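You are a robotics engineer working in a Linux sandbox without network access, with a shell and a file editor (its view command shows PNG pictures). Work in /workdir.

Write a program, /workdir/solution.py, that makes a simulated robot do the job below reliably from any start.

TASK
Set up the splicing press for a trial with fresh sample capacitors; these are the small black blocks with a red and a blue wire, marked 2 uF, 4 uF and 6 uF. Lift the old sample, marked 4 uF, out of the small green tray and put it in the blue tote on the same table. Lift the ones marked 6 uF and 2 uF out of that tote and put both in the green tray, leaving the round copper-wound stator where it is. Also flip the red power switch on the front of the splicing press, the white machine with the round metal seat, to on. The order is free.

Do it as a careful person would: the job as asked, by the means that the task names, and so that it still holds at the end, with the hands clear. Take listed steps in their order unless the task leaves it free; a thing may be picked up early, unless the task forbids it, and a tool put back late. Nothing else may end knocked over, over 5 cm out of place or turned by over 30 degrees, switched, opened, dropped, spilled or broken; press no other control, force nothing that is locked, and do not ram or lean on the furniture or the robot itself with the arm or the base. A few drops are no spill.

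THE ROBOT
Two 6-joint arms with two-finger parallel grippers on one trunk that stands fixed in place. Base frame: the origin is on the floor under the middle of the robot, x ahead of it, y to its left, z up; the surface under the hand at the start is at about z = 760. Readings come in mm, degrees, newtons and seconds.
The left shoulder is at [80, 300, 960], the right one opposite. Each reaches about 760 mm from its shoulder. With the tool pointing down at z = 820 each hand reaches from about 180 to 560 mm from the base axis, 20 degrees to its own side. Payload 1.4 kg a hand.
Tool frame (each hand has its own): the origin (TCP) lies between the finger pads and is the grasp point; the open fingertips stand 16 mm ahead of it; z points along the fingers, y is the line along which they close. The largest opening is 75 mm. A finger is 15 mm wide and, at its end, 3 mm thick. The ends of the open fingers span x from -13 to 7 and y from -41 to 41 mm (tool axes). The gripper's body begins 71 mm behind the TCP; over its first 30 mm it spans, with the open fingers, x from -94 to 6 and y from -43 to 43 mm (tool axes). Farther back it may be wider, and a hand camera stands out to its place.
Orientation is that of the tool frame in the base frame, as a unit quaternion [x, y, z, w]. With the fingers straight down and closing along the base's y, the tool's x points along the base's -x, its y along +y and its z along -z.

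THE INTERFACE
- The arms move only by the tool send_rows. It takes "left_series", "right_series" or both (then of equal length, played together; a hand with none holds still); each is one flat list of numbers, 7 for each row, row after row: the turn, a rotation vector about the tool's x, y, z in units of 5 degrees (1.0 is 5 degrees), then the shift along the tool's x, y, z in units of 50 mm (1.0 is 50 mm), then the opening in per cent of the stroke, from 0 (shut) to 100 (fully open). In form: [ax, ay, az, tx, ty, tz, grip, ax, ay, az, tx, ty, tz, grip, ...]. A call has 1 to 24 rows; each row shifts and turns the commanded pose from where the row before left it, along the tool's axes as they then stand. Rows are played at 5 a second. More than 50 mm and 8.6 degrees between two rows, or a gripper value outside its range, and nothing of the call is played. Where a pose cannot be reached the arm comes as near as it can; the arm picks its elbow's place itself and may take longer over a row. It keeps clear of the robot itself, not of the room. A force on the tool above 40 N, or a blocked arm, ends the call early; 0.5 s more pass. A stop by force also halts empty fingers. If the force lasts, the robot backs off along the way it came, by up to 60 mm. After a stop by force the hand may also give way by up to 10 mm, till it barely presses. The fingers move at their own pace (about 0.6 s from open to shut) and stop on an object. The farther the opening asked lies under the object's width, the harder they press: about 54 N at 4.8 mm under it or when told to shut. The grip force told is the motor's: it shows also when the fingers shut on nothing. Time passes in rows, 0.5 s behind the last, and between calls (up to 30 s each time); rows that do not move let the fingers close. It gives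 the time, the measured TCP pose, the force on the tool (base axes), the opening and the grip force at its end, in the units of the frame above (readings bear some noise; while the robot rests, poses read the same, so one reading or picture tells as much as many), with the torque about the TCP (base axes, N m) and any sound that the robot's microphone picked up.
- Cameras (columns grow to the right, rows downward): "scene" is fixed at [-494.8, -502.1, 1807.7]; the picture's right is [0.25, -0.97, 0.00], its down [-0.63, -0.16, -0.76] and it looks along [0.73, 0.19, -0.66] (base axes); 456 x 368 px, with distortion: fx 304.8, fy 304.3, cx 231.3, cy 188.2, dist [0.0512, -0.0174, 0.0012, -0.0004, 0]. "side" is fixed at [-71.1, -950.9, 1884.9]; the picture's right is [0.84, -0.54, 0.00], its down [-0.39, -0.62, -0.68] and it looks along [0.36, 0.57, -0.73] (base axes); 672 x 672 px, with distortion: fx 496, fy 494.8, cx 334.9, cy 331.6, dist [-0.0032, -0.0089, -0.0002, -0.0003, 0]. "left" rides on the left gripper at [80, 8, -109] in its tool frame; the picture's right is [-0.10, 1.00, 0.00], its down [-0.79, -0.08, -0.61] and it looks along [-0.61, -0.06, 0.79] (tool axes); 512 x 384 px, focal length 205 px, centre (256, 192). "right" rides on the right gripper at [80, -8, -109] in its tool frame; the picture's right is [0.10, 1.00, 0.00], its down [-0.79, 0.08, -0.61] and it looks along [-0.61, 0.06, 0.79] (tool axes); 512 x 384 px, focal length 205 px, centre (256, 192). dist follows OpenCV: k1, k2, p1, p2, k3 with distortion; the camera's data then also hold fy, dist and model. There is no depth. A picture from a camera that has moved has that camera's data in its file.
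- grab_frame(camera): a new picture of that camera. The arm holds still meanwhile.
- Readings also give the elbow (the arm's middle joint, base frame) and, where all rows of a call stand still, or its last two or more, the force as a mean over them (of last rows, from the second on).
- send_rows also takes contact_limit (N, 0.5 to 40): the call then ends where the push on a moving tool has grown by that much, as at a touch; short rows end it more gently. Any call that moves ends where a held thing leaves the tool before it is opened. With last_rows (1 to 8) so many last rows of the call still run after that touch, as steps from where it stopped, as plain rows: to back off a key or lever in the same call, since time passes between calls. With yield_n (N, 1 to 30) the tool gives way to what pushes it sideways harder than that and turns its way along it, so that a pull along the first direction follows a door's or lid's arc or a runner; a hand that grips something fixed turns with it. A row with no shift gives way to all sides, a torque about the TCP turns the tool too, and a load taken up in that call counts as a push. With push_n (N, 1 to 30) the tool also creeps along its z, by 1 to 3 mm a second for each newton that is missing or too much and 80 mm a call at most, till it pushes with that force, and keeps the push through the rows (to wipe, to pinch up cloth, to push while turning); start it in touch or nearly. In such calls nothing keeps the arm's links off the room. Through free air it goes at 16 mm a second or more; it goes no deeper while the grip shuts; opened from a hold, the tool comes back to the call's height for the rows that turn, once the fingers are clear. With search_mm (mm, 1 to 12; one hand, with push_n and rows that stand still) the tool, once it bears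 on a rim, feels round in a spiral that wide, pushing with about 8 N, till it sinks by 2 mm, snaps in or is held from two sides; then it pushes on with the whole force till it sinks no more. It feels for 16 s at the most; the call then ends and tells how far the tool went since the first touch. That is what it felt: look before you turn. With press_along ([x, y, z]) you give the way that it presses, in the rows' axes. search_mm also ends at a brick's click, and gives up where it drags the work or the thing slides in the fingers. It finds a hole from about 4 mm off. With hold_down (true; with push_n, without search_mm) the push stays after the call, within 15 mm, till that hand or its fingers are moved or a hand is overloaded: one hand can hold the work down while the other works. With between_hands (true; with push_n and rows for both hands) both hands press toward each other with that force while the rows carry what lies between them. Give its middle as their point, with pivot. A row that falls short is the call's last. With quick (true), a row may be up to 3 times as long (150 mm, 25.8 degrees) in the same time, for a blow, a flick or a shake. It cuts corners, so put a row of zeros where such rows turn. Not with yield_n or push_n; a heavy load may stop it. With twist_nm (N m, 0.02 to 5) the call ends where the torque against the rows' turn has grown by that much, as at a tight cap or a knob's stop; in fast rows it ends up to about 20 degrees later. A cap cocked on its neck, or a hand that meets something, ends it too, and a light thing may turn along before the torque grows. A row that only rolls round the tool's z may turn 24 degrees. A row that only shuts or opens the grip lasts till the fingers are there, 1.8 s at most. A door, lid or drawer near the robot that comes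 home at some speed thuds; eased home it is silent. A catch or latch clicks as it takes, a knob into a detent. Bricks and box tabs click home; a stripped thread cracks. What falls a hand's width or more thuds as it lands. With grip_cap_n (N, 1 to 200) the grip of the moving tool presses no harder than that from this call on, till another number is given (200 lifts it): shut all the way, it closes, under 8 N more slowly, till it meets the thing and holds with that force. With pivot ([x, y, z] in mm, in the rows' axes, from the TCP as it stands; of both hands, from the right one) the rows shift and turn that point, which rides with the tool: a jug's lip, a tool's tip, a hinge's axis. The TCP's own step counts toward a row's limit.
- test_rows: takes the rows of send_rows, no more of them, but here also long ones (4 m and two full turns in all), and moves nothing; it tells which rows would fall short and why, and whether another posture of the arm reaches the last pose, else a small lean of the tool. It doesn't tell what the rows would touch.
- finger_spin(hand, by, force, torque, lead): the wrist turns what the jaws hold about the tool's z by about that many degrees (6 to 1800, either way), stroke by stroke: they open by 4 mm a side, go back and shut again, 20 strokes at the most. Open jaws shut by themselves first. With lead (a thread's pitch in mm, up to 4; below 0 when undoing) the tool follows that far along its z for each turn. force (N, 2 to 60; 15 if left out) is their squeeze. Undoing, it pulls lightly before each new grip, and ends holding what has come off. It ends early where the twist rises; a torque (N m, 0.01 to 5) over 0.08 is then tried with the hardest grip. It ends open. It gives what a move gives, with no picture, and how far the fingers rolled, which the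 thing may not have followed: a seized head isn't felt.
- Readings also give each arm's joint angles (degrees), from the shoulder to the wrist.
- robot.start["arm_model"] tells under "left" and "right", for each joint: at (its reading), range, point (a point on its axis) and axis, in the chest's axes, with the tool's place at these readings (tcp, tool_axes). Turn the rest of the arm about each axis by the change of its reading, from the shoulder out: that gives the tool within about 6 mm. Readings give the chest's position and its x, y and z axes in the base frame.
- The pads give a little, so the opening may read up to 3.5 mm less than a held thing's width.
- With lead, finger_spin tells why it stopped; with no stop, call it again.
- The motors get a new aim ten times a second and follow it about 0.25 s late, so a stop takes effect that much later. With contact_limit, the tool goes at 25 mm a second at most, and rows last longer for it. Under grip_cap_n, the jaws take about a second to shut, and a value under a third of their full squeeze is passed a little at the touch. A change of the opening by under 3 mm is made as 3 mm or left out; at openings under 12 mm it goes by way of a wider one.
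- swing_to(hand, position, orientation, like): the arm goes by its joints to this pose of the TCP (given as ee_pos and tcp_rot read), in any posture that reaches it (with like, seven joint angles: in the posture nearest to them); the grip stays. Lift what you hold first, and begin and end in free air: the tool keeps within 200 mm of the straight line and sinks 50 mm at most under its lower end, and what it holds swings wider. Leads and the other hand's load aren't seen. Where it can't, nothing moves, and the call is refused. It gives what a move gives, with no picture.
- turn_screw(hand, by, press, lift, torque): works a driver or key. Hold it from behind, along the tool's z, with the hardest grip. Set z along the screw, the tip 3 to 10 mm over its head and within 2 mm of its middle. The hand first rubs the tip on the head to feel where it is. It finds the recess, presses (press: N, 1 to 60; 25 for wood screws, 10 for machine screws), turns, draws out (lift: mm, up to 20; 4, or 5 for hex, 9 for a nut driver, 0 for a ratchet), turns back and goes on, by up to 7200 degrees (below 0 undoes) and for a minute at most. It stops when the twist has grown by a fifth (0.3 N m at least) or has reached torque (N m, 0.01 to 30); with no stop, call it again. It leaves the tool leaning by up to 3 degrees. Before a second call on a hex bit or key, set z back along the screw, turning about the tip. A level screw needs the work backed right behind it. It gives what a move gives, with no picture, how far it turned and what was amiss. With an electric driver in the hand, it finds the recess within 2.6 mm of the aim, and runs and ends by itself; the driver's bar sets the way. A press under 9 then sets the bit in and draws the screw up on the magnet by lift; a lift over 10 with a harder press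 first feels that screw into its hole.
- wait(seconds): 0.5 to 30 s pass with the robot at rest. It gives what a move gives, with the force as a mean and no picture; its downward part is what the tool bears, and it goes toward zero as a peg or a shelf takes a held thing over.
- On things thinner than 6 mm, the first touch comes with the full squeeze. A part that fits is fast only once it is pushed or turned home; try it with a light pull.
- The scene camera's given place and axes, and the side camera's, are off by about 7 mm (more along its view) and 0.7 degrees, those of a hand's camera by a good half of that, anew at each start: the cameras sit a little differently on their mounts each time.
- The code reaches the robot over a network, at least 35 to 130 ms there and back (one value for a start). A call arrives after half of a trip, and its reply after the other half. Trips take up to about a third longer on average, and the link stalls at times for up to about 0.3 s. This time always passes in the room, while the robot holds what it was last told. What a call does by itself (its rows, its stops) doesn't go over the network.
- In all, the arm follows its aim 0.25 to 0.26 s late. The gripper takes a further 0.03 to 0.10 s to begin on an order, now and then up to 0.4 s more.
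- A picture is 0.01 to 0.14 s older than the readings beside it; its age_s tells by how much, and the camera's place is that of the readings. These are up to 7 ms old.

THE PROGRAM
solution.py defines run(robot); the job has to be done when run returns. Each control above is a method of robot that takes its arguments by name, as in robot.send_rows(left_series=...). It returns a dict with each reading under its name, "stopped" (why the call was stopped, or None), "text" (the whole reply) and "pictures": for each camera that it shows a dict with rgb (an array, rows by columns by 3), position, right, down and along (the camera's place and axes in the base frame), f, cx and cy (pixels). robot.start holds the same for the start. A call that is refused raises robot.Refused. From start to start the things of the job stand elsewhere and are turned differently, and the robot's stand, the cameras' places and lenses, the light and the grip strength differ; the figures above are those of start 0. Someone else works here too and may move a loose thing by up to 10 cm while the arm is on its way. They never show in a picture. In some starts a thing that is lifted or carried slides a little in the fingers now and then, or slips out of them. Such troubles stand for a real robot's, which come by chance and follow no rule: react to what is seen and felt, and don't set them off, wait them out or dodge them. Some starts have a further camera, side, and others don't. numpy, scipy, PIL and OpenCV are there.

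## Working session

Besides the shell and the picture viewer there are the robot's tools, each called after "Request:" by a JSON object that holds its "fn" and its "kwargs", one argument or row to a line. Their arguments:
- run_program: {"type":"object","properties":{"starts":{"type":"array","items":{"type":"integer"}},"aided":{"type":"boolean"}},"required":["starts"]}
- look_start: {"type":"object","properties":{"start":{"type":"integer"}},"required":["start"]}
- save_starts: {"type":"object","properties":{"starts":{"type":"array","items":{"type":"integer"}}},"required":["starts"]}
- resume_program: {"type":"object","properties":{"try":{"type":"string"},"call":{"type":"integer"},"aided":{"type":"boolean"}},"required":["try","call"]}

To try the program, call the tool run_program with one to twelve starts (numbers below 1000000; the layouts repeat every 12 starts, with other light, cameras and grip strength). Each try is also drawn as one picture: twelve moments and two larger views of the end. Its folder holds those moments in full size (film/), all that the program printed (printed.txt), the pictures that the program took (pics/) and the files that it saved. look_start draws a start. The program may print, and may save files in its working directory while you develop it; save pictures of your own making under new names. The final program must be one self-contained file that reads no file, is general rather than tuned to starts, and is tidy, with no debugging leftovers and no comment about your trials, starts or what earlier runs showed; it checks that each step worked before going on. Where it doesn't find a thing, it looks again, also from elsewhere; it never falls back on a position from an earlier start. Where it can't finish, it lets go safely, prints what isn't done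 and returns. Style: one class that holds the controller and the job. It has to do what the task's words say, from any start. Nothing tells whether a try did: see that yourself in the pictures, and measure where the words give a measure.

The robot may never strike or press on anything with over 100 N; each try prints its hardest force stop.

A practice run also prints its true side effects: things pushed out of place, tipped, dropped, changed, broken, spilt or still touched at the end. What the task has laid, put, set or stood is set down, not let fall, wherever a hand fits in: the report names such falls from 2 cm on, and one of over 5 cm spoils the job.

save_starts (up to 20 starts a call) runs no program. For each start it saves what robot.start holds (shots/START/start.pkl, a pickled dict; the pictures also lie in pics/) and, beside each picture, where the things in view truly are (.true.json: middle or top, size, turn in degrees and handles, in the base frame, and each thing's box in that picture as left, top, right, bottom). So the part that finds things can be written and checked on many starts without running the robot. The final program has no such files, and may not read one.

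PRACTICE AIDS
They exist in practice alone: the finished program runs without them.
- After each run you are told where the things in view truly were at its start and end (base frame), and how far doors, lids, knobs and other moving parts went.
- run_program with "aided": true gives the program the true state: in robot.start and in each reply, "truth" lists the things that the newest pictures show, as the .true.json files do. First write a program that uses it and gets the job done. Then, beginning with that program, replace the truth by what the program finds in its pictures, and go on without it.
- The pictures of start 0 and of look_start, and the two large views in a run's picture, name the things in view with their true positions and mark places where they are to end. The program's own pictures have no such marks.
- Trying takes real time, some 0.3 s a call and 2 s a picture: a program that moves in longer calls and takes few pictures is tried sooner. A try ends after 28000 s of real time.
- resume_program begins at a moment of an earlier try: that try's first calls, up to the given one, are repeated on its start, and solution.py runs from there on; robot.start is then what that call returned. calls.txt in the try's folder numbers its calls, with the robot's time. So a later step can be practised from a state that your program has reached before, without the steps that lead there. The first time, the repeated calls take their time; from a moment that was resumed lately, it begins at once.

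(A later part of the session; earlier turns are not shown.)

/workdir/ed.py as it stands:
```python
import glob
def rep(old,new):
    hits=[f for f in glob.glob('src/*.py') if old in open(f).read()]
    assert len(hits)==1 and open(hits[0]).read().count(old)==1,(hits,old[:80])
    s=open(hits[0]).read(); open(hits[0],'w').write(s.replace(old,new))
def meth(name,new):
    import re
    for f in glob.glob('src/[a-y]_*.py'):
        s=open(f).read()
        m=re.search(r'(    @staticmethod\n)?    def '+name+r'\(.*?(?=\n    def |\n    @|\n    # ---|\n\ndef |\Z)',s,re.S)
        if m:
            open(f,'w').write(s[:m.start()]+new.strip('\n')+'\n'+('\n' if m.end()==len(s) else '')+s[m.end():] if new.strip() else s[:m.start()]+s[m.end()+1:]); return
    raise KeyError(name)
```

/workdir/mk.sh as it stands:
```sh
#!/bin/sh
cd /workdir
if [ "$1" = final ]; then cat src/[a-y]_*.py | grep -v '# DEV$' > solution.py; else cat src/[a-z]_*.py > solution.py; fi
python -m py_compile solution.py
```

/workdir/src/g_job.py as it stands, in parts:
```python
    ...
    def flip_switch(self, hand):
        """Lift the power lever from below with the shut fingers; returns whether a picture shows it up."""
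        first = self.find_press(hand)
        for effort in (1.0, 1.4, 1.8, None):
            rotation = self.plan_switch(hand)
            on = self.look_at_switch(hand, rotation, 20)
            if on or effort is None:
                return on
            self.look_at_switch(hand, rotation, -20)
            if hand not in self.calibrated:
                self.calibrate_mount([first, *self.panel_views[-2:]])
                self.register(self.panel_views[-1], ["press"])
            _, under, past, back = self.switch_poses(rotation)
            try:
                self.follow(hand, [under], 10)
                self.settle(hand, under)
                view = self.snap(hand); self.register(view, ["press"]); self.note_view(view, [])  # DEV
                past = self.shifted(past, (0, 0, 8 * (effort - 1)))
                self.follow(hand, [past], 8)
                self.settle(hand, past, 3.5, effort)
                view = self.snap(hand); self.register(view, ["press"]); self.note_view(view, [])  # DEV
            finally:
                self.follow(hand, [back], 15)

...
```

Request:
{"fn": "run_program", "kwargs": {
  "starts": [19,12,11,2]
}}

```text
start 19: the program ran to its end; ended at 152 s after 113 calls; force stops 0; side effects: none; picture: runs/008_start19/film.png
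truly, at the start (base frame, mm): box capacitor middle [591.0, -335.0, 777.0], turned 135.0 degrees; blue tote top [336.0, -622.0, 764.0], turned 112.0 degrees; box capacitor middle [338.0, -563.0, 777.0], turned 107.0 degrees; green pass tray top [599.0, -321.0, 764.0], turned 135.0 degrees; box capacitor middle [400.0, -712.0, 777.0], turned 109.0 degrees; splicing press power switch middle [698.0, -41.0, 1238.0], turned to -0.0 degrees (shut 0.0, open 50.0); unspliced stator middle [244.0, -529.0, 792.0], turned 113.0 degrees; tote middle [336.0, -622.0, 815.0], turned 112.0 degrees
truly, at the end (base frame, mm): box capacitor middle [369.0, -642.0, 777.0], turned 112.0 degrees; blue tote top [336.0, -622.0, 764.0], turned 112.0 degrees; box capacitor middle [578.0, -298.0, 777.0], turned 107.0 degrees; green pass tray top [598.0, -321.0, 764.0], turned 135.0 degrees; box capacitor middle [624.0, -360.0, 777.0], turned 117.0 degrees; splicing press power switch middle [698.0, -41.0, 1252.0], turned to 50.0 degrees (shut 0.0, open 50.0); unspliced stator middle [244.0, -529.0, 792.0], turned 113.0 degrees; tote middle [336.0, -622.0, 815.0], turned 112.0 degrees
truly, parts that move: splicing press power switch turns from 0 (shut) to 50 (open) degrees: -0 at the start, -0 to 50 on the way, 50 at the end; zero button slides from 0 (shut) to 4 (open) mm: -0 at the start, -0 to -0 on the way, -0 at the end; splice button slides from 0 (shut) to 4 (open) mm: -0 at the start, -0 to -0 on the way, -0 at the end; crimping ram slides from 0 (shut) to 45 (open) mm: -0 at the start, -0 to -0 on the way, -0 at the end; stroke button slides from 0 (shut) to 4 (open) mm: -0 at the start, -0 to -0 on the way, -0 at the end; terminal press power switch turns from 0 (shut)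 to 50 (open) degrees: -0 at the start, -0 to -0 on the way, -0 at the end
Done: the samples are exchanged and the press is on.

start 12: the program ran to its end; ended at 146 s after 109 calls; force stops 0; side effects: none; picture: runs/008_start12/film.png
truly, at the start (base frame, mm): box capacitor middle [447.0, -369.0, 777.0], turned 135.0 degrees; blue tote top [275.0, -622.0, 764.0], turned 35.0 degrees; box capacitor middle [332.0, -611.0, 777.0], turned 29.0 degrees; green pass tray top [454.0, -355.0, 764.0], turned 135.0 degrees; box capacitor middle [199.0, -703.0, 777.0], turned 32.0 degrees; splicing press power switch middle [663.0, -76.0, 1238.0], turned to -0.0 degrees (shut 0.0, open 50.0); green pass tray middle [454.0, -355.0, 785.0], turned 135.0 degrees; unspliced stator middle [345.0, -512.0, 792.0], turned 35.0 degrees; crimping ram middle [674.0, -222.0, 1001.0], slid to -0.0 (shut 0.0, open 45.0); tote middle [275.0, -622.0, 815.0], turned 35.0 degrees; zero button middle [573.0, -177.0, 1245.0], slid to -0.0 (shut 0.0, open 4.0)
truly, at the end (base frame, mm): box capacitor middle [230.0, -598.0, 777.0], turned -129.0 degrees; blue tote top [275.0, -622.0, 764.0], turned 35.0 degrees; box capacitor middle [473.0, -374.0, 777.0], turned -17.0 degrees; green pass tray top [454.0, -355.0, 764.0], turned 135.0 degrees; box capacitor middle [422.0, -315.0, 777.0], turned -14.0 degrees; splicing press power switch middle [663.0, -76.0, 1252.0], turned to 50.0 degrees (shut 0.0, open 50.0); tote middle [275.0, -622.0, 815.0], turned 35.0 degrees; unspliced stator middle [345.0, -512.0, 792.0], turned 35.0 degrees; green pass tray middle [454.0, -355.0, 785.0], turned 135.0 degrees
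truly, parts that move: splicing press power switch turns from 0 (shut) to 50 (open) degrees: -0 at the start, -0 to 50 on the way, 50 at the end; crimping ram slides from 0 (shut) to 45 (open) mm: -0 at the start, -0 to -0 on the way, -0 at the end; zero button slides from 0 (shut) to 4 (open) mm: -0 at the start, -0 to -0 on the way, -0 at the end; splice button slides from 0 (shut) to 4 (open) mm: -0 at the start, -0 to -0 on the way, -0 at the end; stroke button slides from 0 (shut) to 4 (open) mm: -0 at the start, -0 to -0 on the way, -0 at the end; terminal press power switch turns from 0 (shut) to 50 (open) degrees: -0 at the start, -0 to -0 on the way, -0 at the end
Done: the samples are exchanged and the press is on.

start 11: the program ran to its end; ended at 172 s after 125 calls; force stops 0; side effects: none; picture: runs/008_start11/film.png
truly, at the start (base frame, mm): box capacitor middle [570.0, -422.0, 777.0], turned 135.0 degrees; blue tote top [408.0, -648.0, 764.0], turned 135.0 degrees; box capacitor middle [388.0, -594.0, 777.0], turned 129.0 degrees; green pass tray top [577.0, -408.0, 764.0], turned 135.0 degrees; box capacitor middle [502.0, -708.0, 777.0], turned 132.0 degrees; splicing press power switch middle [663.0, -5.0, 1238.0], turned to -0.0 degrees (shut 0.0, open 50.0); unspliced stator middle [288.0, -599.0, 792.0], turned 135.0 degrees; tote middle [408.0, -648.0, 815.0], turned 135.0 degrees
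truly, at the end (base frame, mm): box capacitor middle [435.0, -661.0, 777.0], turned -46.0 degrees; blue tote top [408.0, -648.0, 764.0], turned 135.0 degrees; box capacitor middle [595.0, -434.0, 777.0], turned 135.0 degrees; green pass tray top [577.0, -408.0, 764.0], turned 135.0 degrees; box capacitor middle [556.0, -370.0, 777.0], turned -4.0 degrees; splicing press power switch middle [663.0, -5.0, 1252.0], turned to 50.0 degrees (shut 0.0, open 50.0); unspliced stator middle [288.0, -599.0, 792.0], turned 135.0 degrees; tote middle [408.0, -648.0, 815.0], turned 135.0 degrees
truly, parts that move: splicing press power switch turns from 0 (shut) to 50 (open) degrees: -0 at the start, -0 to 50 on the way, 50 at the end; zero button slides from 0 (shut) to 4 (open) mm: -0 at the start, -0 to -0 on the way, -0 at the end; splice button slides from 0 (shut) to 4 (open) mm: -0 at the start, -0 to -0 on the way, -0 at the end; crimping ram slides from 0 (shut) to 45 (open) mm: -0 at the start, -0 to -0 on the way, -0 at the end; stroke button slides from 0 (shut) to 4 (open) mm: -0 at the start, -0 to -0 on the way, -0 at the end; terminal press power switch turns from 0 (shut) to 50 (open) degrees: -0 at the start, -0 to -0 on the way, -0 at the end
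A capacitor is not as it was; choosing anew.
Done: the samples are exchanged and the press is on.

start 2: the program ran to its end; ended at 161 s after 114 calls; force stops 0; side effects: none; picture: runs/008_start2/film.png
truly, at the start (base frame, mm): box capacitor middle [524.0, -447.0, 777.0], turned 135.0 degrees; blue tote top [332.0, -629.0, 764.0], turned 148.0 degrees; box capacitor middle [300.0, -581.0, 777.0], turned 143.0 degrees; green pass tray top [532.0, -433.0, 764.0], turned 135.0 degrees; box capacitor middle [437.0, -666.0, 777.0], turned 145.0 degrees; splicing press power switch middle [663.0, -76.0, 1238.0], turned to -0.0 degrees (shut 0.0, open 50.0); unspliced stator middle [204.0, -609.0, 792.0], turned 148.0 degrees; tote middle [332.0, -629.0, 815.0], turned 148.0 degrees; green pass tray middle [532.0, -433.0, 785.0], turned 135.0 degrees
truly, at the end (base frame, mm): box capacitor middle [361.0, -641.0, 777.0], turned -47.0 degrees; blue tote top [332.0, -629.0, 764.0], turned 148.0 degrees; box capacitor middle [507.0, -410.0, 777.0], turned -31.0 degrees; green pass tray top [531.0, -433.0, 764.0], turned 135.0 degrees; box capacitor middle [556.0, -446.0, 777.0], turned -31.0 degrees; splicing press power switch middle [663.0, -76.0, 1252.0], turned to 50.0 degrees (shut 0.0, open 50.0); unspliced stator middle [204.0, -609.0, 792.0], turned 148.0 degrees; tote middle [332.0, -629.0, 815.0], turned 148.0 degrees
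truly, parts that move: splicing press power switch turns from 0 (shut) to 50 (open) degrees: -0 at the start, -0 to 50 on the way, 50 at the end; splice button slides from 0 (shut) to 4 (open) mm: -0 at the start, -0 to -0 on the way, -0 at the end; zero button slides from 0 (shut) to 4 (open) mm: -0 at the start, -0 to -0 on the way, -0 at the end; crimping ram slides from 0 (shut) to 45 (open) mm: -0 at the start, -0 to -0 on the way, -0 at the end; stroke button slides from 0 (shut) to 4 (open) mm: -0 at the start, -0 to -0 on the way, -0 at the end; terminal press power switch turns from 0 (shut) to 50 (open) degrees: -0 at the start, -0 to -0 on the way, -0 at the end
Done: the samples are exchanged and the press is on.
```

```bash
cd /workdir; for s in 19 12 11 2; do echo "== $s"; awk '/right/{exit} {print}' runs/008_start$s/log.txt | grep -v search | cut -c1-130; done; grep -v "  part\|search\|view" runs/008_start19/log.txt | tail -62 | cut -c1-90
```

```text
== 19
  4.0 switch left 17.0 0.0 14.0 90.0
  7.7 view 4 left [ 647.3  36.5 1203.3] {'press': [139, 144]} False [ -8. -99.9 -37.6] #1
  8.9 view 6 left [ 673.6  2.6 1214.8] {'press': [133, 135]} False [ -5.1 -57.8 -26.4] #2
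 10.8   settle [ 3.2 -2.8 -5.2] 0.2 [-11.3  5.5 -2.7]
 11.8   settle [-0.7 0.6 0. ] 0.5 [-8.1 3.5 -2.3]
 11.8 view 9 left [ 708.7 -35.8 1207.9] {'press': [113, 121]} False [ -2.8 -7.3 -31.6] #3
 13.7   settle [-5.6 4.5 19.3] 1.5 [ 4.6 -3.2 -0.9]
 14.7   settle [-5.1 2.1 16.5] 2.1 [ 9.9 -4.4 -1.2]
      call 12 ['heard: click']
 15.7   settle [-0.3 0.2 3.1] 0.9 [ 7.8 -4.3 1.2]
 15.7 view 13 left [ 701.  -29.5 1236.9] {'press': [111, 111]} True [ -1.3 -17.1 -1.4] #4
 17.3 switch left 25.7 0.0 14.0 110.0
 18.8 view 16 left [ 649.4  20. 1201.5] {'press': [165, 171]} True [ 0.2 -88.4 -37.7] #5
== 12
  4.0 switch left 5.7 0.0 8.0 90.0
  7.6 view 4 left [ 605.9  -7.5 1201.5] {'press': [174, 180]} False [ 7.2 -97.3 -39. ] #1
  8.8 view 6 left [ 639.7 -26.9 1215.2] {'press': [133, 137]} False [ -4.2 -59.7 -25.4] #2
 10.7   settle [ 1.6 -3.3 -6.4] 0.7 [-13.3  9.1 -5.1]
 11.7   settle [ 0.9 -1.3 -3.2] 0.4 [-4.7 3.6 -1.4]
 12.7   settle [-0.2 -0.1 0.5] 0.2 [0.8 0.3 0.9]
 12.7 view 10 left [ 671.9 -65.4 1207.9] {'press': [133, 142]} False [ -2.6 -9.6 -33.2] #3
 14.7   settle [-6.2 3.2 19.6] 2.0 [ 4.1 -1.4 -1.7]
 15.7   settle [-3.6 0.9 14. ] 2.0 [ 0.2 0.2 -3.2]
 16.7   settle [-1.8 0.8 7.9] 1.1 [ 7.4 -4.9 0.8]
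      call 14 ['heard: click']
 17.8   settle [ 0.2 0.6 -0.4] 0.2 [-2.5 2.4 -3.6]
 17.8 view 15 left [ 663.6 -60. 1242.9] {'press': [118, 120]} True [ -0.1 -19.3  3.2] #4
 19.3 switch left 8.4 0.0 8.0 90.0
 20.4 view 18 left [ 611.7 -10.3 1200.9] {'press': [165, 171]} True [ 1.5 -90.9 -39.4] #5
== 11
  4.0 switch left 1.0 0.0 8.0 90.0
  7.6 view 4 left [ 593.7  71.4 1215.8] {'press': [161, 166]} False [ 3.6 -94. -30.9] #1
  8.7 view 6 left [ 619.6  51.1 1219.2] {'press': [134, 141]} False [ -2.3 -61.6 -27.1] #2
 10.5   settle [ 3.4 -3.6 -3.5] 0.6 [-10.1  5.2 -3.3]
 11.4   settle [ 0.2 0.1 -1.4] 0.2 [-5.  4.1 -0.3]
 11.4 view 9 left [ 659.4  12.5 1210.6] {'press': [125, 131]} False [ -0.2 -9.8 -30.9] #3
 13.3   settle [-5.3 2.3 18. ] 1.9 [ 1.4 -1.1 -0.4]
 14.3   settle [-3.3 2. 14.9] 2.1 [ 2. -0.8 -2.7]
      call 12 ['heard: click']
 15.2   settle [ 2.8 -1.6 -6.2] 0.2 [ 0.1 0.5 -2.4]
 16.2   settle [ 2.8 -1.1 -6. ] 0.3 [-3.2 2.2 -2.4]
 16.2 view 14 left [ 648.9  19.3 1248.7] {'press': [116, 118]} True [ 2.8 -22.  8. ] #4
 17.7 switch left 1.0 0.0 8.0 90.0
 18.7 view 17 left [ 600.2  72.3 1204. ] {'press': [161, 168]} True [ -1.1 -93.5 -37.6] #5
== 2
  4.0 switch left 8.2 0.0 8.0 90.0
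  7.7 view 4 left [ 604.  -6.6 1206.4] {'press': [165, 171]} False [ -1.2 -95.5 -37.3] #1
  8.9 view 6 left [ 631.1 -30.8 1216.1] {'press': [132, 137]} False [ -3.7 -59.3 -26.5] #2
 10.8   settle [ 1.9 -3.5 -5.2] 0.7 [-10.1  8.1 -4.1]
 11.8   settle [ 0.1 -0.8 -1.4] 0.2 [-6.1 5.3 -2.8]
 11.8 view 9 left [ 663.4 -67.8 1210.7] {'press': [126, 134]} False [ -2. -10.1 -31.4] #3
 13.7   settle [-5.7 3.6 20.7] 2.3 [-5.6 3.1 -4.7]
 14.7   settle [-5.2 2.6 18.8] 2.3 [ 1.7 -0.9 -2.7]
      call 12 ['heard: click']
 15.7   settle [-1.4 -0.8 0.4] 0.5 [ 0.3 -0.1 -2.6]
 15.7 view 13 left [ 656.6 -62.2 1242.3] {'press': [115, 115]} True [ -0.6 -19.  1.5] #4
 17.2 switch left 5.3 0.0 8.0 90.0
 18.3 view 16 left [ 605.2 -11.8 1204.1] {'press': [165, 170]} True [ -0.3 -91. -37.1] #5
 39.0 grasp 45.7 [ 0. -30.  0.  0. -9. 30.] [-49.4 -34.4]
 43.0   settle [ 1.5 1.6 -4.8] 0.5 [-11.7  2.  -0.7]
 43.0 grasp 30.3 [ 0. -30.  0.  0. -9. 30.] [-49.3 -34.5]
 44.1   settle [ 2.  1.4 -3.8] 0.5 [-6.7 0.3 -0.3]
 45.1   settle [-1.3 0.7 -3.4] 0.5 [-6.2 0.6 0. ]
 46.7   settle [ -2.5  1.4 -10.1] 0.8 [ 1.7 -1.2 1.9]
 47.7   settle [0.3 0.5 2.2] 0.1 [-0.5 -0.9 0.8]
 49.2 gripped 37.2 56.9
 52.9 place 2.4 [-28. -26.7] 90 0 [0. 0.]
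 56.0 place 4.0 [-28. -26.7] 90 0 [0. 0.]
 59.6   settle [ 0.5 0.7 -5.8] 0.6 [ 0.4 -0.9 2. ]
 59.6 place 4.2 [-28. -26.7] 90 0 [0. 0.]
 60.7   settle [ 0.6 0.6 -2.6] 0.5 [ 1.4 -3.8 -0.8]
 62.1   settle [ 0.  2.3 -4.7] 0.6 [ 0.4 -0.9 1.2]
 63.1   settle [ 0.4 0.2 -1. ] 0.4 [ 0. -0.7 0.9]
 63.1   lower 12.0 5.0 [ 0. -0.7 0.9]
 63.9   lower 4.7 4.7 [-0.6 -0.8 0.5]
 64.7   lower -1.0 4.7 [-0.4 -0.7 0.5]
 69.7 grasp 30.9 [ 0. -30.  7.  0. -9. 30.] [0. 0.]
 73.0 grasp 45.3 [ 0. -30.  7.  0. -9. 30.] [0. 0.]
 77.1   settle [ 1.  3.6 -4.7] 0.9 [ 1.5 -0.8 1.8]
 78.1   settle [0.8 0.5 0.5] 0.5 [-1.5 0.2 1.6]
 78.1 grasp 51.3 [ 0. -20.  0.  0. -9. 30.] [0. 0.]
 79.9   settle [ 1.7 -0.9 3.9] 0.8 [ 3.5 -3.9 -1.2]
 80.9   settle [-0.1 0.4 1.1] 0.2 [ 2.2 -3.7 -1.1]
 82.5   settle [-1.7 2.3 -5.8] 0.6 [-1.3 -0.1 1.9]
 83.5   settle [ 1.3 -0.5 1.1] 0.2 [-3.8 4.5 2.2]
 84.5 gripped 37.2 56.6
 87.7 place 93.1 [30. 0.] 75 18 [-45.2 -39.8]
 90.6 place 97.9 [30. 0.] 75 18 [-45. -39.9]
 94.3   settle [ 4.2 2. -0.2] 1.0 [-6.1 -0.1 0.5]
 94.3 place 90.1 [30. 0.] 75 18 [-45.1 -39.9]
 95.5   settle [-0.8 2. -3. ] 0.3 [ 2.5 -0.2 1.1]
 96.9   settle [-0.1 1.3 -4.9] 0.3 [ 4.6 -0.3 -0.2]
 97.9   settle [-0.2 0.6 -0.7] 0.4 [ 0.6 -0.7 1.5]
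 97.9   lower 11.7 4.8 [ 0.6 -0.7 1.5]
 98.8   lower 3.8 3.9 [-3.5 -1.6 1.1]
 99.6   lower 1.8 6.7 [ 0.4 -0.2 2.3]
100.5   lower 2.1 9.8 [ 3.2 -0.9 2. ]
101.3   lower 1.9 12.6 [-0.2 -0.5 3.4]
102.1   lower 2.0 15.6 [-2.5 0.2 7.1]
107.3 grasp 38.0 [ 0. -30.  0.  0. -9. 30.] [-18.8 25.3]
112.6 grasp 45.3 [ 0. -30.  0.  0. -9. 20.] [-18.3 24.9]
117.2   settle [-0.7 0.4 -7. ] 0.7 [ 4.6 -5.1 1.1]
118.2   settle [-0.3 0.7 -0.4] 0.5 [ 0.6 -0.5 1.8]
118.2 grasp 45.9 [ 0. -30.  0.  0. -9. 20.] [-20.3 27.8]
119.5   settle [ 0.1 -0. -3.8] 0.6 [-7.2 12.4 -0.7]
121.1   settle [-1.9 2.4 -9.5] 0.7 [-0.1 -0.7 0.5]
122.2   settle [ 0.7 -1.2 2.2] 0.4 [-1.  1.3 2.2]
123.1   settle [ 0.8 -0.8 2.1] 0.2 [ 3.1 -4.8 2.8]
124.6 gripped 37.1 56.9
127.8 place 36.8 [-45.  9.] 75 12 [-50.2 -33.3]
131.1 place 43.8 [-45.  9.] 75 12 [-50.2 -33.2]
134.8   settle [4.8 1.5 0.8] 0.9 [-6.5 -0.4 0.1]
134.8 place 37.2 [-45.  9.] 75 12 [-50.2 -33.3]
135.8   settle [ 3.2 2.1 -0.9] 0.5 [-4.5 0.2 0.1]
137.2   settle [ 0.1 1.4 -4.8] 0.3 [0.2 0.4 1.5]
138.2   settle [-0.7 1. -1.6] 0.4 [ 1.4 -1.6 2.1]
138.2   lower 12.6 5.7 [ 1.4 -1.6 2.1]
139.0   lower 5.3 5.4 [ 0.6 -0.8 0.9]
139.8   lower -1.3 5.1 [ 0.4 -1.3 1. ]
cpu 14 calls 113
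```

```bash
cd /workdir && cat > e1.py <<'E'
from ed import *
rep("for effort in (1.0, 1.4, 1.8, None):","for effort in (1.4, 1.8, 2.4, None):")
rep("8 * (effort - 1))","6 * (effort - 1.4))")
E
python e1.py; ./mk.sh
```

```text
(no output)
```

Request:
{"fn": "run_program", "kwargs": {
  "starts": [100,101,102,103,104,105,106,107,108,109,110,111]
}}

```text
start 100: the program ran to its end; ended at 168 s after 125 calls; force stops 0; side effects: none; picture: runs/009_start100/film.png
truly, at the start (base frame, mm): box capacitor middle [519.0, -442.0, 777.0], turned 135.0 degrees; blue tote top [285.0, -660.0, 764.0], turned 130.0 degrees; box capacitor middle [269.0, -604.0, 777.0], turned 124.0 degrees; green pass tray top [527.0, -428.0, 764.0], turned 135.0 degrees; box capacitor middle [374.0, -727.0, 777.0], turned 127.0 degrees; splicing press power switch middle [628.0, -41.0, 1238.0], turned to -0.0 degrees (shut 0.0, open 50.0); unspliced stator middle [169.0, -601.0, 792.0], turned 130.0 degrees; tote middle [285.0, -660.0, 815.0], turned 130.0 degrees; green pass tray middle [527.0, -428.0, 785.0], turned 135.0 degrees
truly, at the end (base frame, mm): box capacitor middle [309.0, -675.0, 777.0], turned -50.0 degrees; blue tote top [285.0, -660.0, 764.0], turned 130.0 degrees; box capacitor middle [505.0, -407.0, 777.0], turned 134.0 degrees; green pass tray top [526.0, -428.0, 764.0], turned 135.0 degrees; box capacitor middle [545.0, -450.0, 777.0], turned -45.0 degrees; splicing press power switch middle [628.0, -41.0, 1252.0], turned to 50.0 degrees (shut 0.0, open 50.0); unspliced stator middle [169.0, -601.0, 792.0], turned 130.0 degrees; tote middle [285.0, -660.0, 815.0], turned 130.0 degrees
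truly, parts that move: splicing press power switch turns from 0 (shut) to 50 (open) degrees: -0 at the start, -0 to 50 on the way, 50 at the end; splice button slides from 0 (shut) to 4 (open) mm: -0 at the start, -0 to -0 on the way, -0 at the end; zero button slides from 0 (shut) to 4 (open) mm: -0 at the start, -0 to -0 on the way, -0 at the end; crimping ram slides from 0 (shut) to 45 (open) mm: -0 at the start, -0 to -0 on the way, -0 at the end; stroke button slides from 0 (shut) to 4 (open) mm: -0 at the start, -0 to -0 on the way, -0 at the end; terminal press power switch turns from 0 (shut) to 50 (open) degrees: -0 at the start, -0 to -0 on the way, -0 at the end
A capacitor is not as it was; choosing anew.
Done: the samples are exchanged and the press is on.

start 101: the program ran to its end; ended at 521 s after 385 calls; force stops 0; side effects: none; picture: runs/009_start101/film.png
truly, at the start (base frame, mm): box capacitor middle [492.0, -434.0, 777.0], turned 135.0 degrees; blue tote top [244.0, -668.0, 764.0], turned -41.0 degrees; box capacitor middle [268.0, -721.0, 777.0], turned -46.0 degrees; green pass tray top [500.0, -420.0, 764.0], turned 135.0 degrees; box capacitor middle [146.0, -616.0, 777.0], turned -44.0 degrees; splicing press power switch middle [628.0, -111.0, 1238.0], turned to -0.0 degrees (shut 0.0, open 50.0); tote middle [244.0, -668.0, 815.0], turned -41.0 degrees; unspliced stator middle [368.0, -708.0, 792.0], turned -41.0 degrees; green pass tray middle [500.0, -420.0, 785.0], turned 135.0 degrees
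truly, at the end (base frame, mm): box capacitor middle [556.0, -456.0, 777.0], turned 138.0 degrees; blue tote top [244.0, -668.0, 764.0], turned -41.0 degrees; box capacitor middle [477.0, -400.0, 777.0], turned 44.0 degrees; green pass tray top [500.0, -420.0, 764.0], turned 135.0 degrees; box capacitor middle [244.0, -666.0, 777.0], turned -40.0 degrees; splicing press power switch middle [628.0, -111.0, 1252.0], turned to 50.0 degrees (shut 0.0, open 50.0); tote middle [244.0, -668.0, 815.0], turned -41.0 degrees; unspliced stator middle [368.0, -708.0, 792.0], turned -41.0 degrees; green pass tray middle [500.0, -420.0, 785.0], turned 135.0 degrees
truly, parts that move: splicing press power switch turns from 0 (shut) to 50 (open) degrees: -0 at the start, -0 to 50 on the way, 50 at the end; splice button slides from 0 (shut) to 4 (open) mm: -0 at the start, -0 to -0 on the way, -0 at the end; zero button slides from 0 (shut) to 4 (open) mm: -0 at the start, -0 to -0 on the way, -0 at the end; crimping ram slides from 0 (shut) to 45 (open) mm: -0 at the start, -0 to -0 on the way, -0 at the end; stroke button slides from 0 (shut) to 4 (open) mm: -0 at the start, -0 to -0 on the way, -0 at the end; terminal press power switch turns from 0 (shut) to 50 (open) degrees: -0 at the start, -0 to -0 on the way, -0 at the end
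A capacitor is not as it was; choosing anew.
Looking again: the fingers did not close on the block.
Looking again: the hand cannot get at a capacitor.
Looking again: the hand cannot get at a capacitor.
Looking again: the hand cannot get at a capacitor.
Looking again: the hand cannot get at a capacitor.
Looking again: the hand cannot get at a capacitor.
Looking again: the hand cannot get at a capacitor.
Looking again: the hand cannot get at a capacitor.
Looking again: there is no room in the tray.
Looking again: there is no room in the tray.
Looking again: there is no room in the tray.
Looking again: the hand cannot get at a capacitor.
Looking again: the hand cannot get at a capacitor.
Looking again: the hand cannot get at a capacitor.
Looking again: the hand cannot get at a capacitor.
Looking again: there is no room in the tray.
Looking again: there is no room in the tray.
Looking again: there is no room in the tray.
Looking again: the hand cannot get at a capacitor.
Looking again: the hand cannot get at a capacitor.
Looking again: the hand cannot get at a capacitor.
Looking again: the hand cannot get at a capacitor.
Looking again: there is no room in the tray.
Looking again: there is no room in the tray.
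Looking again: there is no room in the tray.
Looking again: the hand cannot get at a capacitor.
Looking again: the hand cannot get at a capacitor.
Looking again: the hand cannot get at a capacitor.
Looking again: the hand cannot get at a capacitor.
Looking again: there is no room in the tray.
Looking again: there is no room in the tray.
Not done: the 4 uF capacitor is not in the tote.
Not done: the 2 uF capacitor is not in the tray.

start 102: the program ran to its end; ended at 179 s after 156 calls; force stops 0; side effects: none; picture: runs/009_start102/film.png
truly, at the start (base frame, mm): box capacitor middle [466.0, -319.0, 777.0], turned 135.0 degrees; blue tote top [375.0, -649.0, 764.0], turned 39.0 degrees; box capacitor middle [431.0, -634.0, 777.0], turned 33.0 degrees; green pass tray top [474.0, -304.0, 764.0], turned 135.0 degrees; box capacitor middle [306.0, -736.0, 777.0], turned 36.0 degrees; splicing press power switch middle [663.0, -5.0, 1238.0], turned to -0.0 degrees (shut 0.0, open 50.0); green pass tray middle [474.0, -304.0, 785.0], turned 135.0 degrees; unspliced stator middle [436.0, -534.0, 792.0], turned 39.0 degrees; crimping ram middle [674.0, -151.0, 1001.0], slid to -0.0 (shut 0.0, open 45.0); tote middle [375.0, -649.0, 815.0], turned 39.0 degrees; zero button middle [573.0, -107.0, 1245.0], slid to -0.0 (shut 0.0, open 4.0)
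truly, at the end (base frame, mm): box capacitor middle [356.0, -663.0, 777.0], turned 39.0 degrees; blue tote top [375.0, -649.0, 764.0], turned 39.0 degrees; box capacitor middle [497.0, -326.0, 777.0], turned 135.0 degrees; green pass tray top [473.0, -305.0, 764.0], turned 135.0 degrees; box capacitor middle [324.0, -793.0, 777.0], turned 38.0 degrees; splicing press power switch middle [663.0, -5.0, 1252.0], turned to 50.0 degrees (shut 0.0, open 50.0); tote middle [375.0, -649.0, 815.0], turned 39.0 degrees; unspliced stator middle [436.0, -534.0, 792.0], turned 39.0 degrees
truly, parts that move: splicing press power switch turns from 0 (shut) to 50 (open) degrees: -0 at the start, -0 to 50 on the way, 50 at the end; crimping ram slides from 0 (shut) to 45 (open) mm: -0 at the start, -0 to -0 on the way, -0 at the end; zero button slides from 0 (shut) to 4 (open) mm: -0 at the start, -0 to -0 on the way, -0 at the end; splice button slides from 0 (shut) to 4 (open) mm: -0 at the start, -0 to -0 on the way, -0 at the end; stroke button slides from 0 (shut) to 4 (open) mm: -0 at the start, -0 to -0 on the way, -0 at the end; terminal press power switch turns from 0 (shut) to 50 (open) degrees: -0 at the start, -0 to -0 on the way, -0 at the end
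A capacitor is not as it was; choosing anew.
Looking again: the hand cannot get at a capacitor.
Looking again: the hand cannot get at a capacitor.
Looking again: the hand cannot get at a capacitor.
Looking again: the hand cannot get at a capacitor.
Looking again: the hand cannot get at a capacitor.
Looking again: the hand cannot get at a capacitor.
Looking again: the hand cannot get at a capacitor.
Looking again: the hand cannot get at a capacitor.
Looking again: the hand cannot get at a capacitor.
Looking again: the hand cannot get at a capacitor.
Not done: the 2 uF capacitor is not in the tray.

start 103: the simulator could not run this start; take another

start 104: the program ran to its end; ended at 164 s after 130 calls; force stops 0; side effects: none; picture: runs/009_start104/film.png
truly, at the start (base frame, mm): box capacitor middle [538.0, -391.0, 777.0], turned 135.0 degrees; blue tote top [326.0, -586.0, 764.0], turned -141.0 degrees; box capacitor middle [270.0, -600.0, 777.0], turned -147.0 degrees; green pass tray top [546.0, -376.0, 764.0], turned 135.0 degrees; box capacitor middle [396.0, -500.0, 777.0], turned -144.0 degrees; splicing press power switch middle [628.0, 30.0, 1238.0], turned to -0.0 degrees (shut 0.0, open 50.0); unspliced stator middle [264.0, -700.0, 792.0], turned -141.0 degrees; tote middle [326.0, -586.0, 815.0], turned -141.0 degrees; green pass tray middle [546.0, -376.0, 785.0], turned 135.0 degrees
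truly, at the end (base frame, mm): box capacitor middle [385.0, -612.0, 777.0], turned -143.0 degrees; blue tote top [326.0, -586.0, 764.0], turned -141.0 degrees; box capacitor middle [567.0, -399.0, 777.0], turned -29.0 degrees; green pass tray top [543.0, -379.0, 764.0], turned 135.0 degrees; box capacitor middle [522.0, -350.0, 777.0], turned 151.0 degrees; splicing press power switch middle [628.0, 30.0, 1252.0], turned to 50.0 degrees (shut 0.0, open 50.0); tote middle [326.0, -586.0, 815.0], turned -141.0 degrees; unspliced stator middle [264.0, -700.0, 792.0], turned -141.0 degrees
truly, parts that move: splicing press power switch turns from 0 (shut) to 50 (open) degrees: -0 at the start, -0 to 50 on the way, 50 at the end; zero button slides from 0 (shut) to 4 (open) mm: -0 at the start, -0 to -0 on the way, -0 at the end; splice button slides from 0 (shut) to 4 (open) mm: -0 at the start, -0 to -0 on the way, -0 at the end; crimping ram slides from 0 (shut) to 45 (open) mm: -0 at the start, -0 to -0 on the way, -0 at the end; stroke button slides from 0 (shut) to 4 (open) mm: -0 at the start, -0 to -0 on the way, -0 at the end; terminal press power switch turns from 0 (shut) to 50 (open) degrees: -0 at the start, -0 to -0 on the way, -0 at the end
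Looking again: the right arm fell short.
Done: the samples are exchanged and the press is on.

start 105: the program ran to its end; ended at 130 s after 96 calls; force stops 0; side effects: none; picture: runs/009_start105/film.png
truly, at the start (base frame, mm): box capacitor middle [570.0, -356.0, 777.0], turned 135.0 degrees; blue tote top [348.0, -629.0, 764.0], turned 48.0 degrees; box capacitor middle [401.0, -607.0, 777.0], turned 42.0 degrees; green pass tray top [577.0, -342.0, 764.0], turned 135.0 degrees; box capacitor middle [293.0, -726.0, 777.0], turned 45.0 degrees; splicing press power switch middle [698.0, -41.0, 1238.0], turned to -0.0 degrees (shut 0.0, open 50.0); tote middle [348.0, -629.0, 815.0], turned 48.0 degrees; unspliced stator middle [391.0, -507.0, 792.0], turned 48.0 degrees
truly, at the end (base frame, mm): box capacitor middle [333.0, -648.0, 777.0], turned 47.0 degrees; blue tote top [348.0, -629.0, 764.0], turned 48.0 degrees; box capacitor middle [627.0, -375.0, 777.0], turned 150.0 degrees; green pass tray top [578.0, -342.0, 764.0], turned 135.0 degrees; box capacitor middle [558.0, -318.0, 777.0], turned 142.0 degrees; splicing press power switch middle [698.0, -41.0, 1252.0], turned to 50.0 degrees (shut 0.0, open 50.0); tote middle [348.0, -629.0, 815.0], turned 48.0 degrees; unspliced stator middle [391.0, -507.0, 792.0], turned 48.0 degrees
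truly, parts that move: splicing press power switch turns from 0 (shut) to 50 (open) degrees: -0 at the start, -0 to 50 on the way, 50 at the end; zero button slides from 0 (shut) to 4 (open) mm: -0 at the start, -0 to -0 on the way, -0 at the end; splice button slides from 0 (shut) to 4 (open) mm: -0 at the start, -0 to -0 on the way, -0 at the end; crimping ram slides from 0 (shut) to 45 (open) mm: -0 at the start, -0 to -0 on the way, -0 at the end; stroke button slides from 0 (shut) to 4 (open) mm: -0 at the start, -0 to -0 on the way, -0 at the end; terminal press power switch turns from 0 (shut) to 50 (open) degrees: -0 at the start, -0 to -0 on the way, -0 at the end
Looking again: stopped in row 14 (right hand): the held thing left the tool; the commanded pose is now the measured one.
Done: the samples are exchanged and the press is on.

start 106: the program ran to its end; ended at 154 s after 114 calls; force stops 0; side effects: none; picture: runs/009_start106/film.png
truly, at the start (base frame, mm): box capacitor middle [436.0, -359.0, 777.0], turned 135.0 degrees; blue tote top [284.0, -670.0, 764.0], turned 143.0 degrees; box capacitor middle [256.0, -619.0, 777.0], turned 137.0 degrees; green pass tray top [443.0, -345.0, 764.0], turned 135.0 degrees; box capacitor middle [385.0, -716.0, 777.0], turned 140.0 degrees; splicing press power switch middle [628.0, -41.0, 1238.0], turned to -0.0 degrees (shut 0.0, open 50.0); green pass tray middle [443.0, -345.0, 785.0], turned 135.0 degrees; tote middle [284.0, -670.0, 815.0], turned 143.0 degrees; zero button middle [538.0, -142.0, 1245.0], slid to -0.0 (shut 0.0, open 4.0); unspliced stator middle [158.0, -637.0, 792.0], turned 143.0 degrees
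truly, at the end (base frame, mm): box capacitor middle [298.0, -690.0, 777.0], turned -36.0 degrees; blue tote top [284.0, -670.0, 764.0], turned 143.0 degrees; box capacitor middle [421.0, -325.0, 777.0], turned 134.0 degrees; green pass tray top [443.0, -345.0, 764.0], turned 135.0 degrees; box capacitor middle [474.0, -377.0, 777.0], turned 136.0 degrees; splicing press power switch middle [628.0, -41.0, 1252.0], turned to 50.0 degrees (shut 0.0, open 50.0); unspliced stator middle [158.0, -637.0, 792.0], turned 143.0 degrees; tote middle [284.0, -670.0, 815.0], turned 143.0 degrees; green pass tray middle [443.0, -345.0, 785.0], turned 135.0 degrees
truly, parts that move: splicing press power switch turns from 0 (shut) to 50 (open) degrees: -0 at the start, -0 to 50 on the way, 50 at the end; zero button slides from 0 (shut) to 4 (open) mm: -0 at the start, -0 to -0 on the way, -0 at the end; splice button slides from 0 (shut) to 4 (open) mm: -0 at the start, -0 to -0 on the way, -0 at the end; crimping ram slides from 0 (shut) to 45 (open) mm: -0 at the start, -0 to -0 on the way, -0 at the end; stroke button slides from 0 (shut) to 4 (open) mm: -0 at the start, -0 to -0 on the way, -0 at the end; terminal press power switch turns from 0 (shut) to 50 (open) degrees: -0 at the start, -0 to -0 on the way, -0 at the end
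Done: the samples are exchanged and the press is on.

start 107: the program ran to its end; ended at 173 s after 132 calls; force stops 0; side effects: crimp tote was pushed out of place; picture: runs/009_start107/film.png
truly, at the start (base frame, mm): box capacitor middle [570.0, -422.0, 777.0], turned 135.0 degrees; blue tote top [408.0, -648.0, 764.0], turned 135.0 degrees; box capacitor middle [388.0, -594.0, 777.0], turned 129.0 degrees; green pass tray top [577.0, -408.0, 764.0], turned 135.0 degrees; box capacitor middle [502.0, -708.0, 777.0], turned 132.0 degrees; splicing press power switch middle [663.0, -5.0, 1238.0], turned to -0.0 degrees (shut 0.0, open 50.0); unspliced stator middle [288.0, -599.0, 792.0], turned 135.0 degrees; tote middle [408.0, -648.0, 815.0], turned 135.0 degrees
truly, at the end (base frame, mm): box capacitor middle [473.0, -603.0, 777.0], turned -35.0 degrees; blue tote top [446.0, -591.0, 764.0], turned 146.0 degrees; box capacitor middle [601.0, -429.0, 777.0], turned 132.0 degrees; green pass tray top [578.0, -407.0, 764.0], turned 136.0 degrees; box capacitor middle [547.0, -381.0, 777.0], turned 136.0 degrees; splicing press power switch middle [663.0, -5.0, 1252.0], turned to 50.0 degrees (shut 0.0, open 50.0); unspliced stator middle [319.0, -565.0, 792.0], turned 146.0 degrees; tote middle [446.0, -591.0, 815.0], turned 146.0 degrees
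truly, parts that move: splicing press power switch turns from 0 (shut) to 50 (open) degrees: -0 at the start, -0 to 50 on the way, 50 at the end; zero button slides from 0 (shut) to 4 (open) mm: -0 at the start, -0 to -0 on the way, -0 at the end; splice button slides from 0 (shut) to 4 (open) mm: -0 at the start, -0 to -0 on the way, -0 at the end; crimping ram slides from 0 (shut) to 45 (open) mm: -0 at the start, -0 to -0 on the way, -0 at the end; stroke button slides from 0 (shut) to 4 (open) mm: -0 at the start, -0 to -0 on the way, -0 at the end; terminal press power switch turns from 0 (shut) to 50 (open) degrees: -0 at the start, -0 to -0 on the way, -0 at the end
Looking again: stopped in row 8 (right hand): the held thing left the tool; the commanded pose is now the measured one.
Done: the samples are exchanged and the press is on.

start 108: the program ran to its end; ended at 164 s after 124 calls; force stops 0; side effects: none; picture: runs/009_start108/film.png
truly, at the start (base frame, mm): box capacitor middle [447.0, -369.0, 777.0], turned 135.0 degrees; blue tote top [275.0, -622.0, 764.0], turned 35.0 degrees; box capacitor middle [332.0, -611.0, 777.0], turned 29.0 degrees; green pass tray top [454.0, -355.0, 764.0], turned 135.0 degrees; box capacitor middle [199.0, -703.0, 777.0], turned 32.0 degrees; splicing press power switch middle [663.0, -76.0, 1238.0], turned to -0.0 degrees (shut 0.0, open 50.0); green pass tray middle [454.0, -355.0, 785.0], turned 135.0 degrees; unspliced stator middle [345.0, -512.0, 792.0], turned 35.0 degrees; tote middle [275.0, -622.0, 815.0], turned 35.0 degrees; zero button middle [573.0, -177.0, 1245.0], slid to -0.0 (shut 0.0, open 4.0)
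truly, at the end (base frame, mm): box capacitor middle [254.0, -636.0, 777.0], turned 35.0 degrees; blue tote top [275.0, -622.0, 764.0], turned 35.0 degrees; box capacitor middle [477.0, -375.0, 777.0], turned -16.0 degrees; green pass tray top [454.0, -355.0, 764.0], turned 135.0 degrees; box capacitor middle [427.0, -315.0, 777.0], turned -15.0 degrees; splicing press power switch middle [663.0, -76.0, 1252.0], turned to 50.0 degrees (shut 0.0, open 50.0); tote middle [275.0, -622.0, 815.0], turned 35.0 degrees; unspliced stator middle [345.0, -512.0, 792.0], turned 35.0 degrees; green pass tray middle [454.0, -355.0, 785.0], turned 135.0 degrees
truly, parts that move: splicing press power switch turns from 0 (shut) to 50 (open) degrees: -0 at the start, -0 to 50 on the way, 50 at the end; zero button slides from 0 (shut) to 4 (open) mm: -0 at the start, -0 to -0 on the way, -0 at the end; splice button slides from 0 (shut) to 4 (open) mm: -0 at the start, -0 to -0 on the way, -0 at the end; stroke button slides from 0 (shut) to 4 (open) mm: -0 at the start, -0 to -0 on the way, -0 at the end; terminal press power switch turns from 0 (shut) to 50 (open) degrees: -0 at the start, -0 to -0 on the way, -0 at the end; crimping ram slides from 0 (shut) to 45 (open) mm: -0 at the start, -0 to -0 on the way, -0 at the end
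Looking again: the tray is not where it was.
Looking again: the right arm fell short.
Done: the samples are exchanged and the press is on.

start 109: the program ran to its end; ended at 97 s after 74 calls; force stops 0; side effects: none; picture: runs/009_start109/film.png
truly, at the start (base frame, mm): box capacitor middle [564.0, -487.0, 777.0], turned 135.0 degrees; blue tote top [338.0, -602.0, 764.0], turned -40.0 degrees; box capacitor middle [363.0, -655.0, 777.0], turned -46.0 degrees; green pass tray top [571.0, -473.0, 764.0], turned 135.0 degrees; box capacitor middle [239.0, -551.0, 777.0], turned -43.0 degrees; splicing press power switch middle [663.0, -76.0, 1238.0], turned to -0.0 degrees (shut 0.0, open 50.0); green pass tray middle [571.0, -473.0, 785.0], turned 135.0 degrees; crimping ram middle [674.0, -222.0, 1001.0], slid to -0.0 (shut 0.0, open 45.0); tote middle [338.0, -602.0, 815.0], turned -40.0 degrees; unspliced stator middle [462.0, -641.0, 792.0], turned -40.0 degrees; zero button middle [573.0, -177.0, 1245.0], slid to -0.0 (shut 0.0, open 4.0)
truly, at the end (base frame, mm): box capacitor middle [522.0, -439.0, 777.0], turned 129.0 degrees; blue tote top [338.0, -602.0, 764.0], turned -40.0 degrees; box capacitor middle [363.0, -655.0, 777.0], turned -46.0 degrees; green pass tray top [571.0, -473.0, 764.0], turned 135.0 degrees; box capacitor middle [239.0, -551.0, 777.0], turned -43.0 degrees; splicing press power switch middle [663.0, -76.0, 1252.0], turned to 50.0 degrees (shut 0.0, open 50.0); green pass tray middle [571.0, -473.0, 785.0], turned 135.0 degrees; unspliced stator middle [462.0, -641.0, 792.0], turned -40.0 degrees; crimping ram middle [674.0, -222.0, 1001.0], slid to -0.0 (shut 0.0, open 45.0); tote middle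 [338.0, -602.0, 815.0], turned -40.0 degrees; zero button middle [573.0, -177.0, 1245.0], slid to -0.0 (shut 0.0, open 4.0)
truly, parts that move: splicing press power switch turns from 0 (shut) to 50 (open) degrees: -0 at the start, -0 to 50 on the way, 50 at the end; crimping ram slides from 0 (shut) to 45 (open) mm: -0 at the start, -0 to -0 on the way, -0 at the end; zero button slides from 0 (shut) to 4 (open) mm: -0 at the start, -0 to -0 on the way, -0 at the end; splice button slides from 0 (shut) to 4 (open) mm: -0 at the start, -0 to -0 on the way, -0 at the end; stroke button slides from 0 (shut) to 4 (open) mm: -0 at the start, -0 to -0 on the way, -0 at the end; terminal press power switch turns from 0 (shut) to 50 (open) degrees: -0 at the start, -0 to -0 on the way, -0 at the end
A capacitor is not as it was; choosing anew.
Looking again: the hand cannot get at a capacitor.
Looking again: the hand cannot get at a capacitor.
Looking again: something is in the hand's way.
Looking again: the right arm fell short.
Looking again: the right arm fell short.
Looking again: the right arm fell short.
Looking again: the right arm fell short.
Looking again: the right arm fell short.
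Looking again: the right arm fell short.
Looking again: the right arm fell short.
A step did not work: the right arm fell short.
Not done: the 4 uF capacitor is not in the tote.
Not done: the 2 uF capacitor is not in the tray.
Not done: the ? uF capacitor is not in the tray.

start 110: the program ran to its end; ended at 167 s after 120 calls; force stops 0; side effects: none; picture: runs/009_start110/film.png
truly, at the start (base frame, mm): box capacitor middle [524.0, -447.0, 777.0], turned 135.0 degrees; blue tote top [332.0, -629.0, 764.0], turned 148.0 degrees; box capacitor middle [300.0, -581.0, 777.0], turned 143.0 degrees; green pass tray top [532.0, -433.0, 764.0], turned 135.0 degrees; box capacitor middle [437.0, -666.0, 777.0], turned 145.0 degrees; splicing press power switch middle [663.0, -76.0, 1238.0], turned to -0.0 degrees (shut 0.0, open 50.0); unspliced stator middle [204.0, -609.0, 792.0], turned 148.0 degrees; tote middle [332.0, -629.0, 815.0], turned 148.0 degrees; green pass tray middle [532.0, -433.0, 785.0], turned 135.0 degrees
truly, at the end (base frame, mm): box capacitor middle [330.0, -693.0, 777.0], turned 148.0 degrees; blue tote top [332.0, -629.0, 764.0], turned 148.0 degrees; box capacitor middle [510.0, -413.0, 777.0], turned -29.0 degrees; green pass tray top [531.0, -433.0, 764.0], turned 135.0 degrees; box capacitor middle [563.0, -467.0, 777.0], turned -30.0 degrees; splicing press power switch middle [663.0, -76.0, 1252.0], turned to 50.0 degrees (shut 0.0, open 50.0); unspliced stator middle [204.0, -609.0, 792.0], turned 148.0 degrees; tote middle [332.0, -629.0, 815.0], turned 148.0 degrees
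truly, parts that move: splicing press power switch turns from 0 (shut) to 50 (open) degrees: -0 at the start, -0 to 50 on the way, 50 at the end; splice button slides from 0 (shut) to 4 (open) mm: -0 at the start, -0 to -0 on the way, -0 at the end; zero button slides from 0 (shut) to 4 (open) mm: -0 at the start, -0 to -0 on the way, -0 at the end; crimping ram slides from 0 (shut) to 45 (open) mm: -0 at the start, -0 to -0 on the way, -0 at the end; stroke button slides from 0 (shut) to 4 (open) mm: -0 at the start, -0 to -0 on the way, -0 at the end; terminal press power switch turns from 0 (shut) to 50 (open) degrees: -0 at the start, -0 to -0 on the way, -0 at the end
Done: the samples are exchanged and the press is on.

start 111: the simulator could not run this start; take another
```

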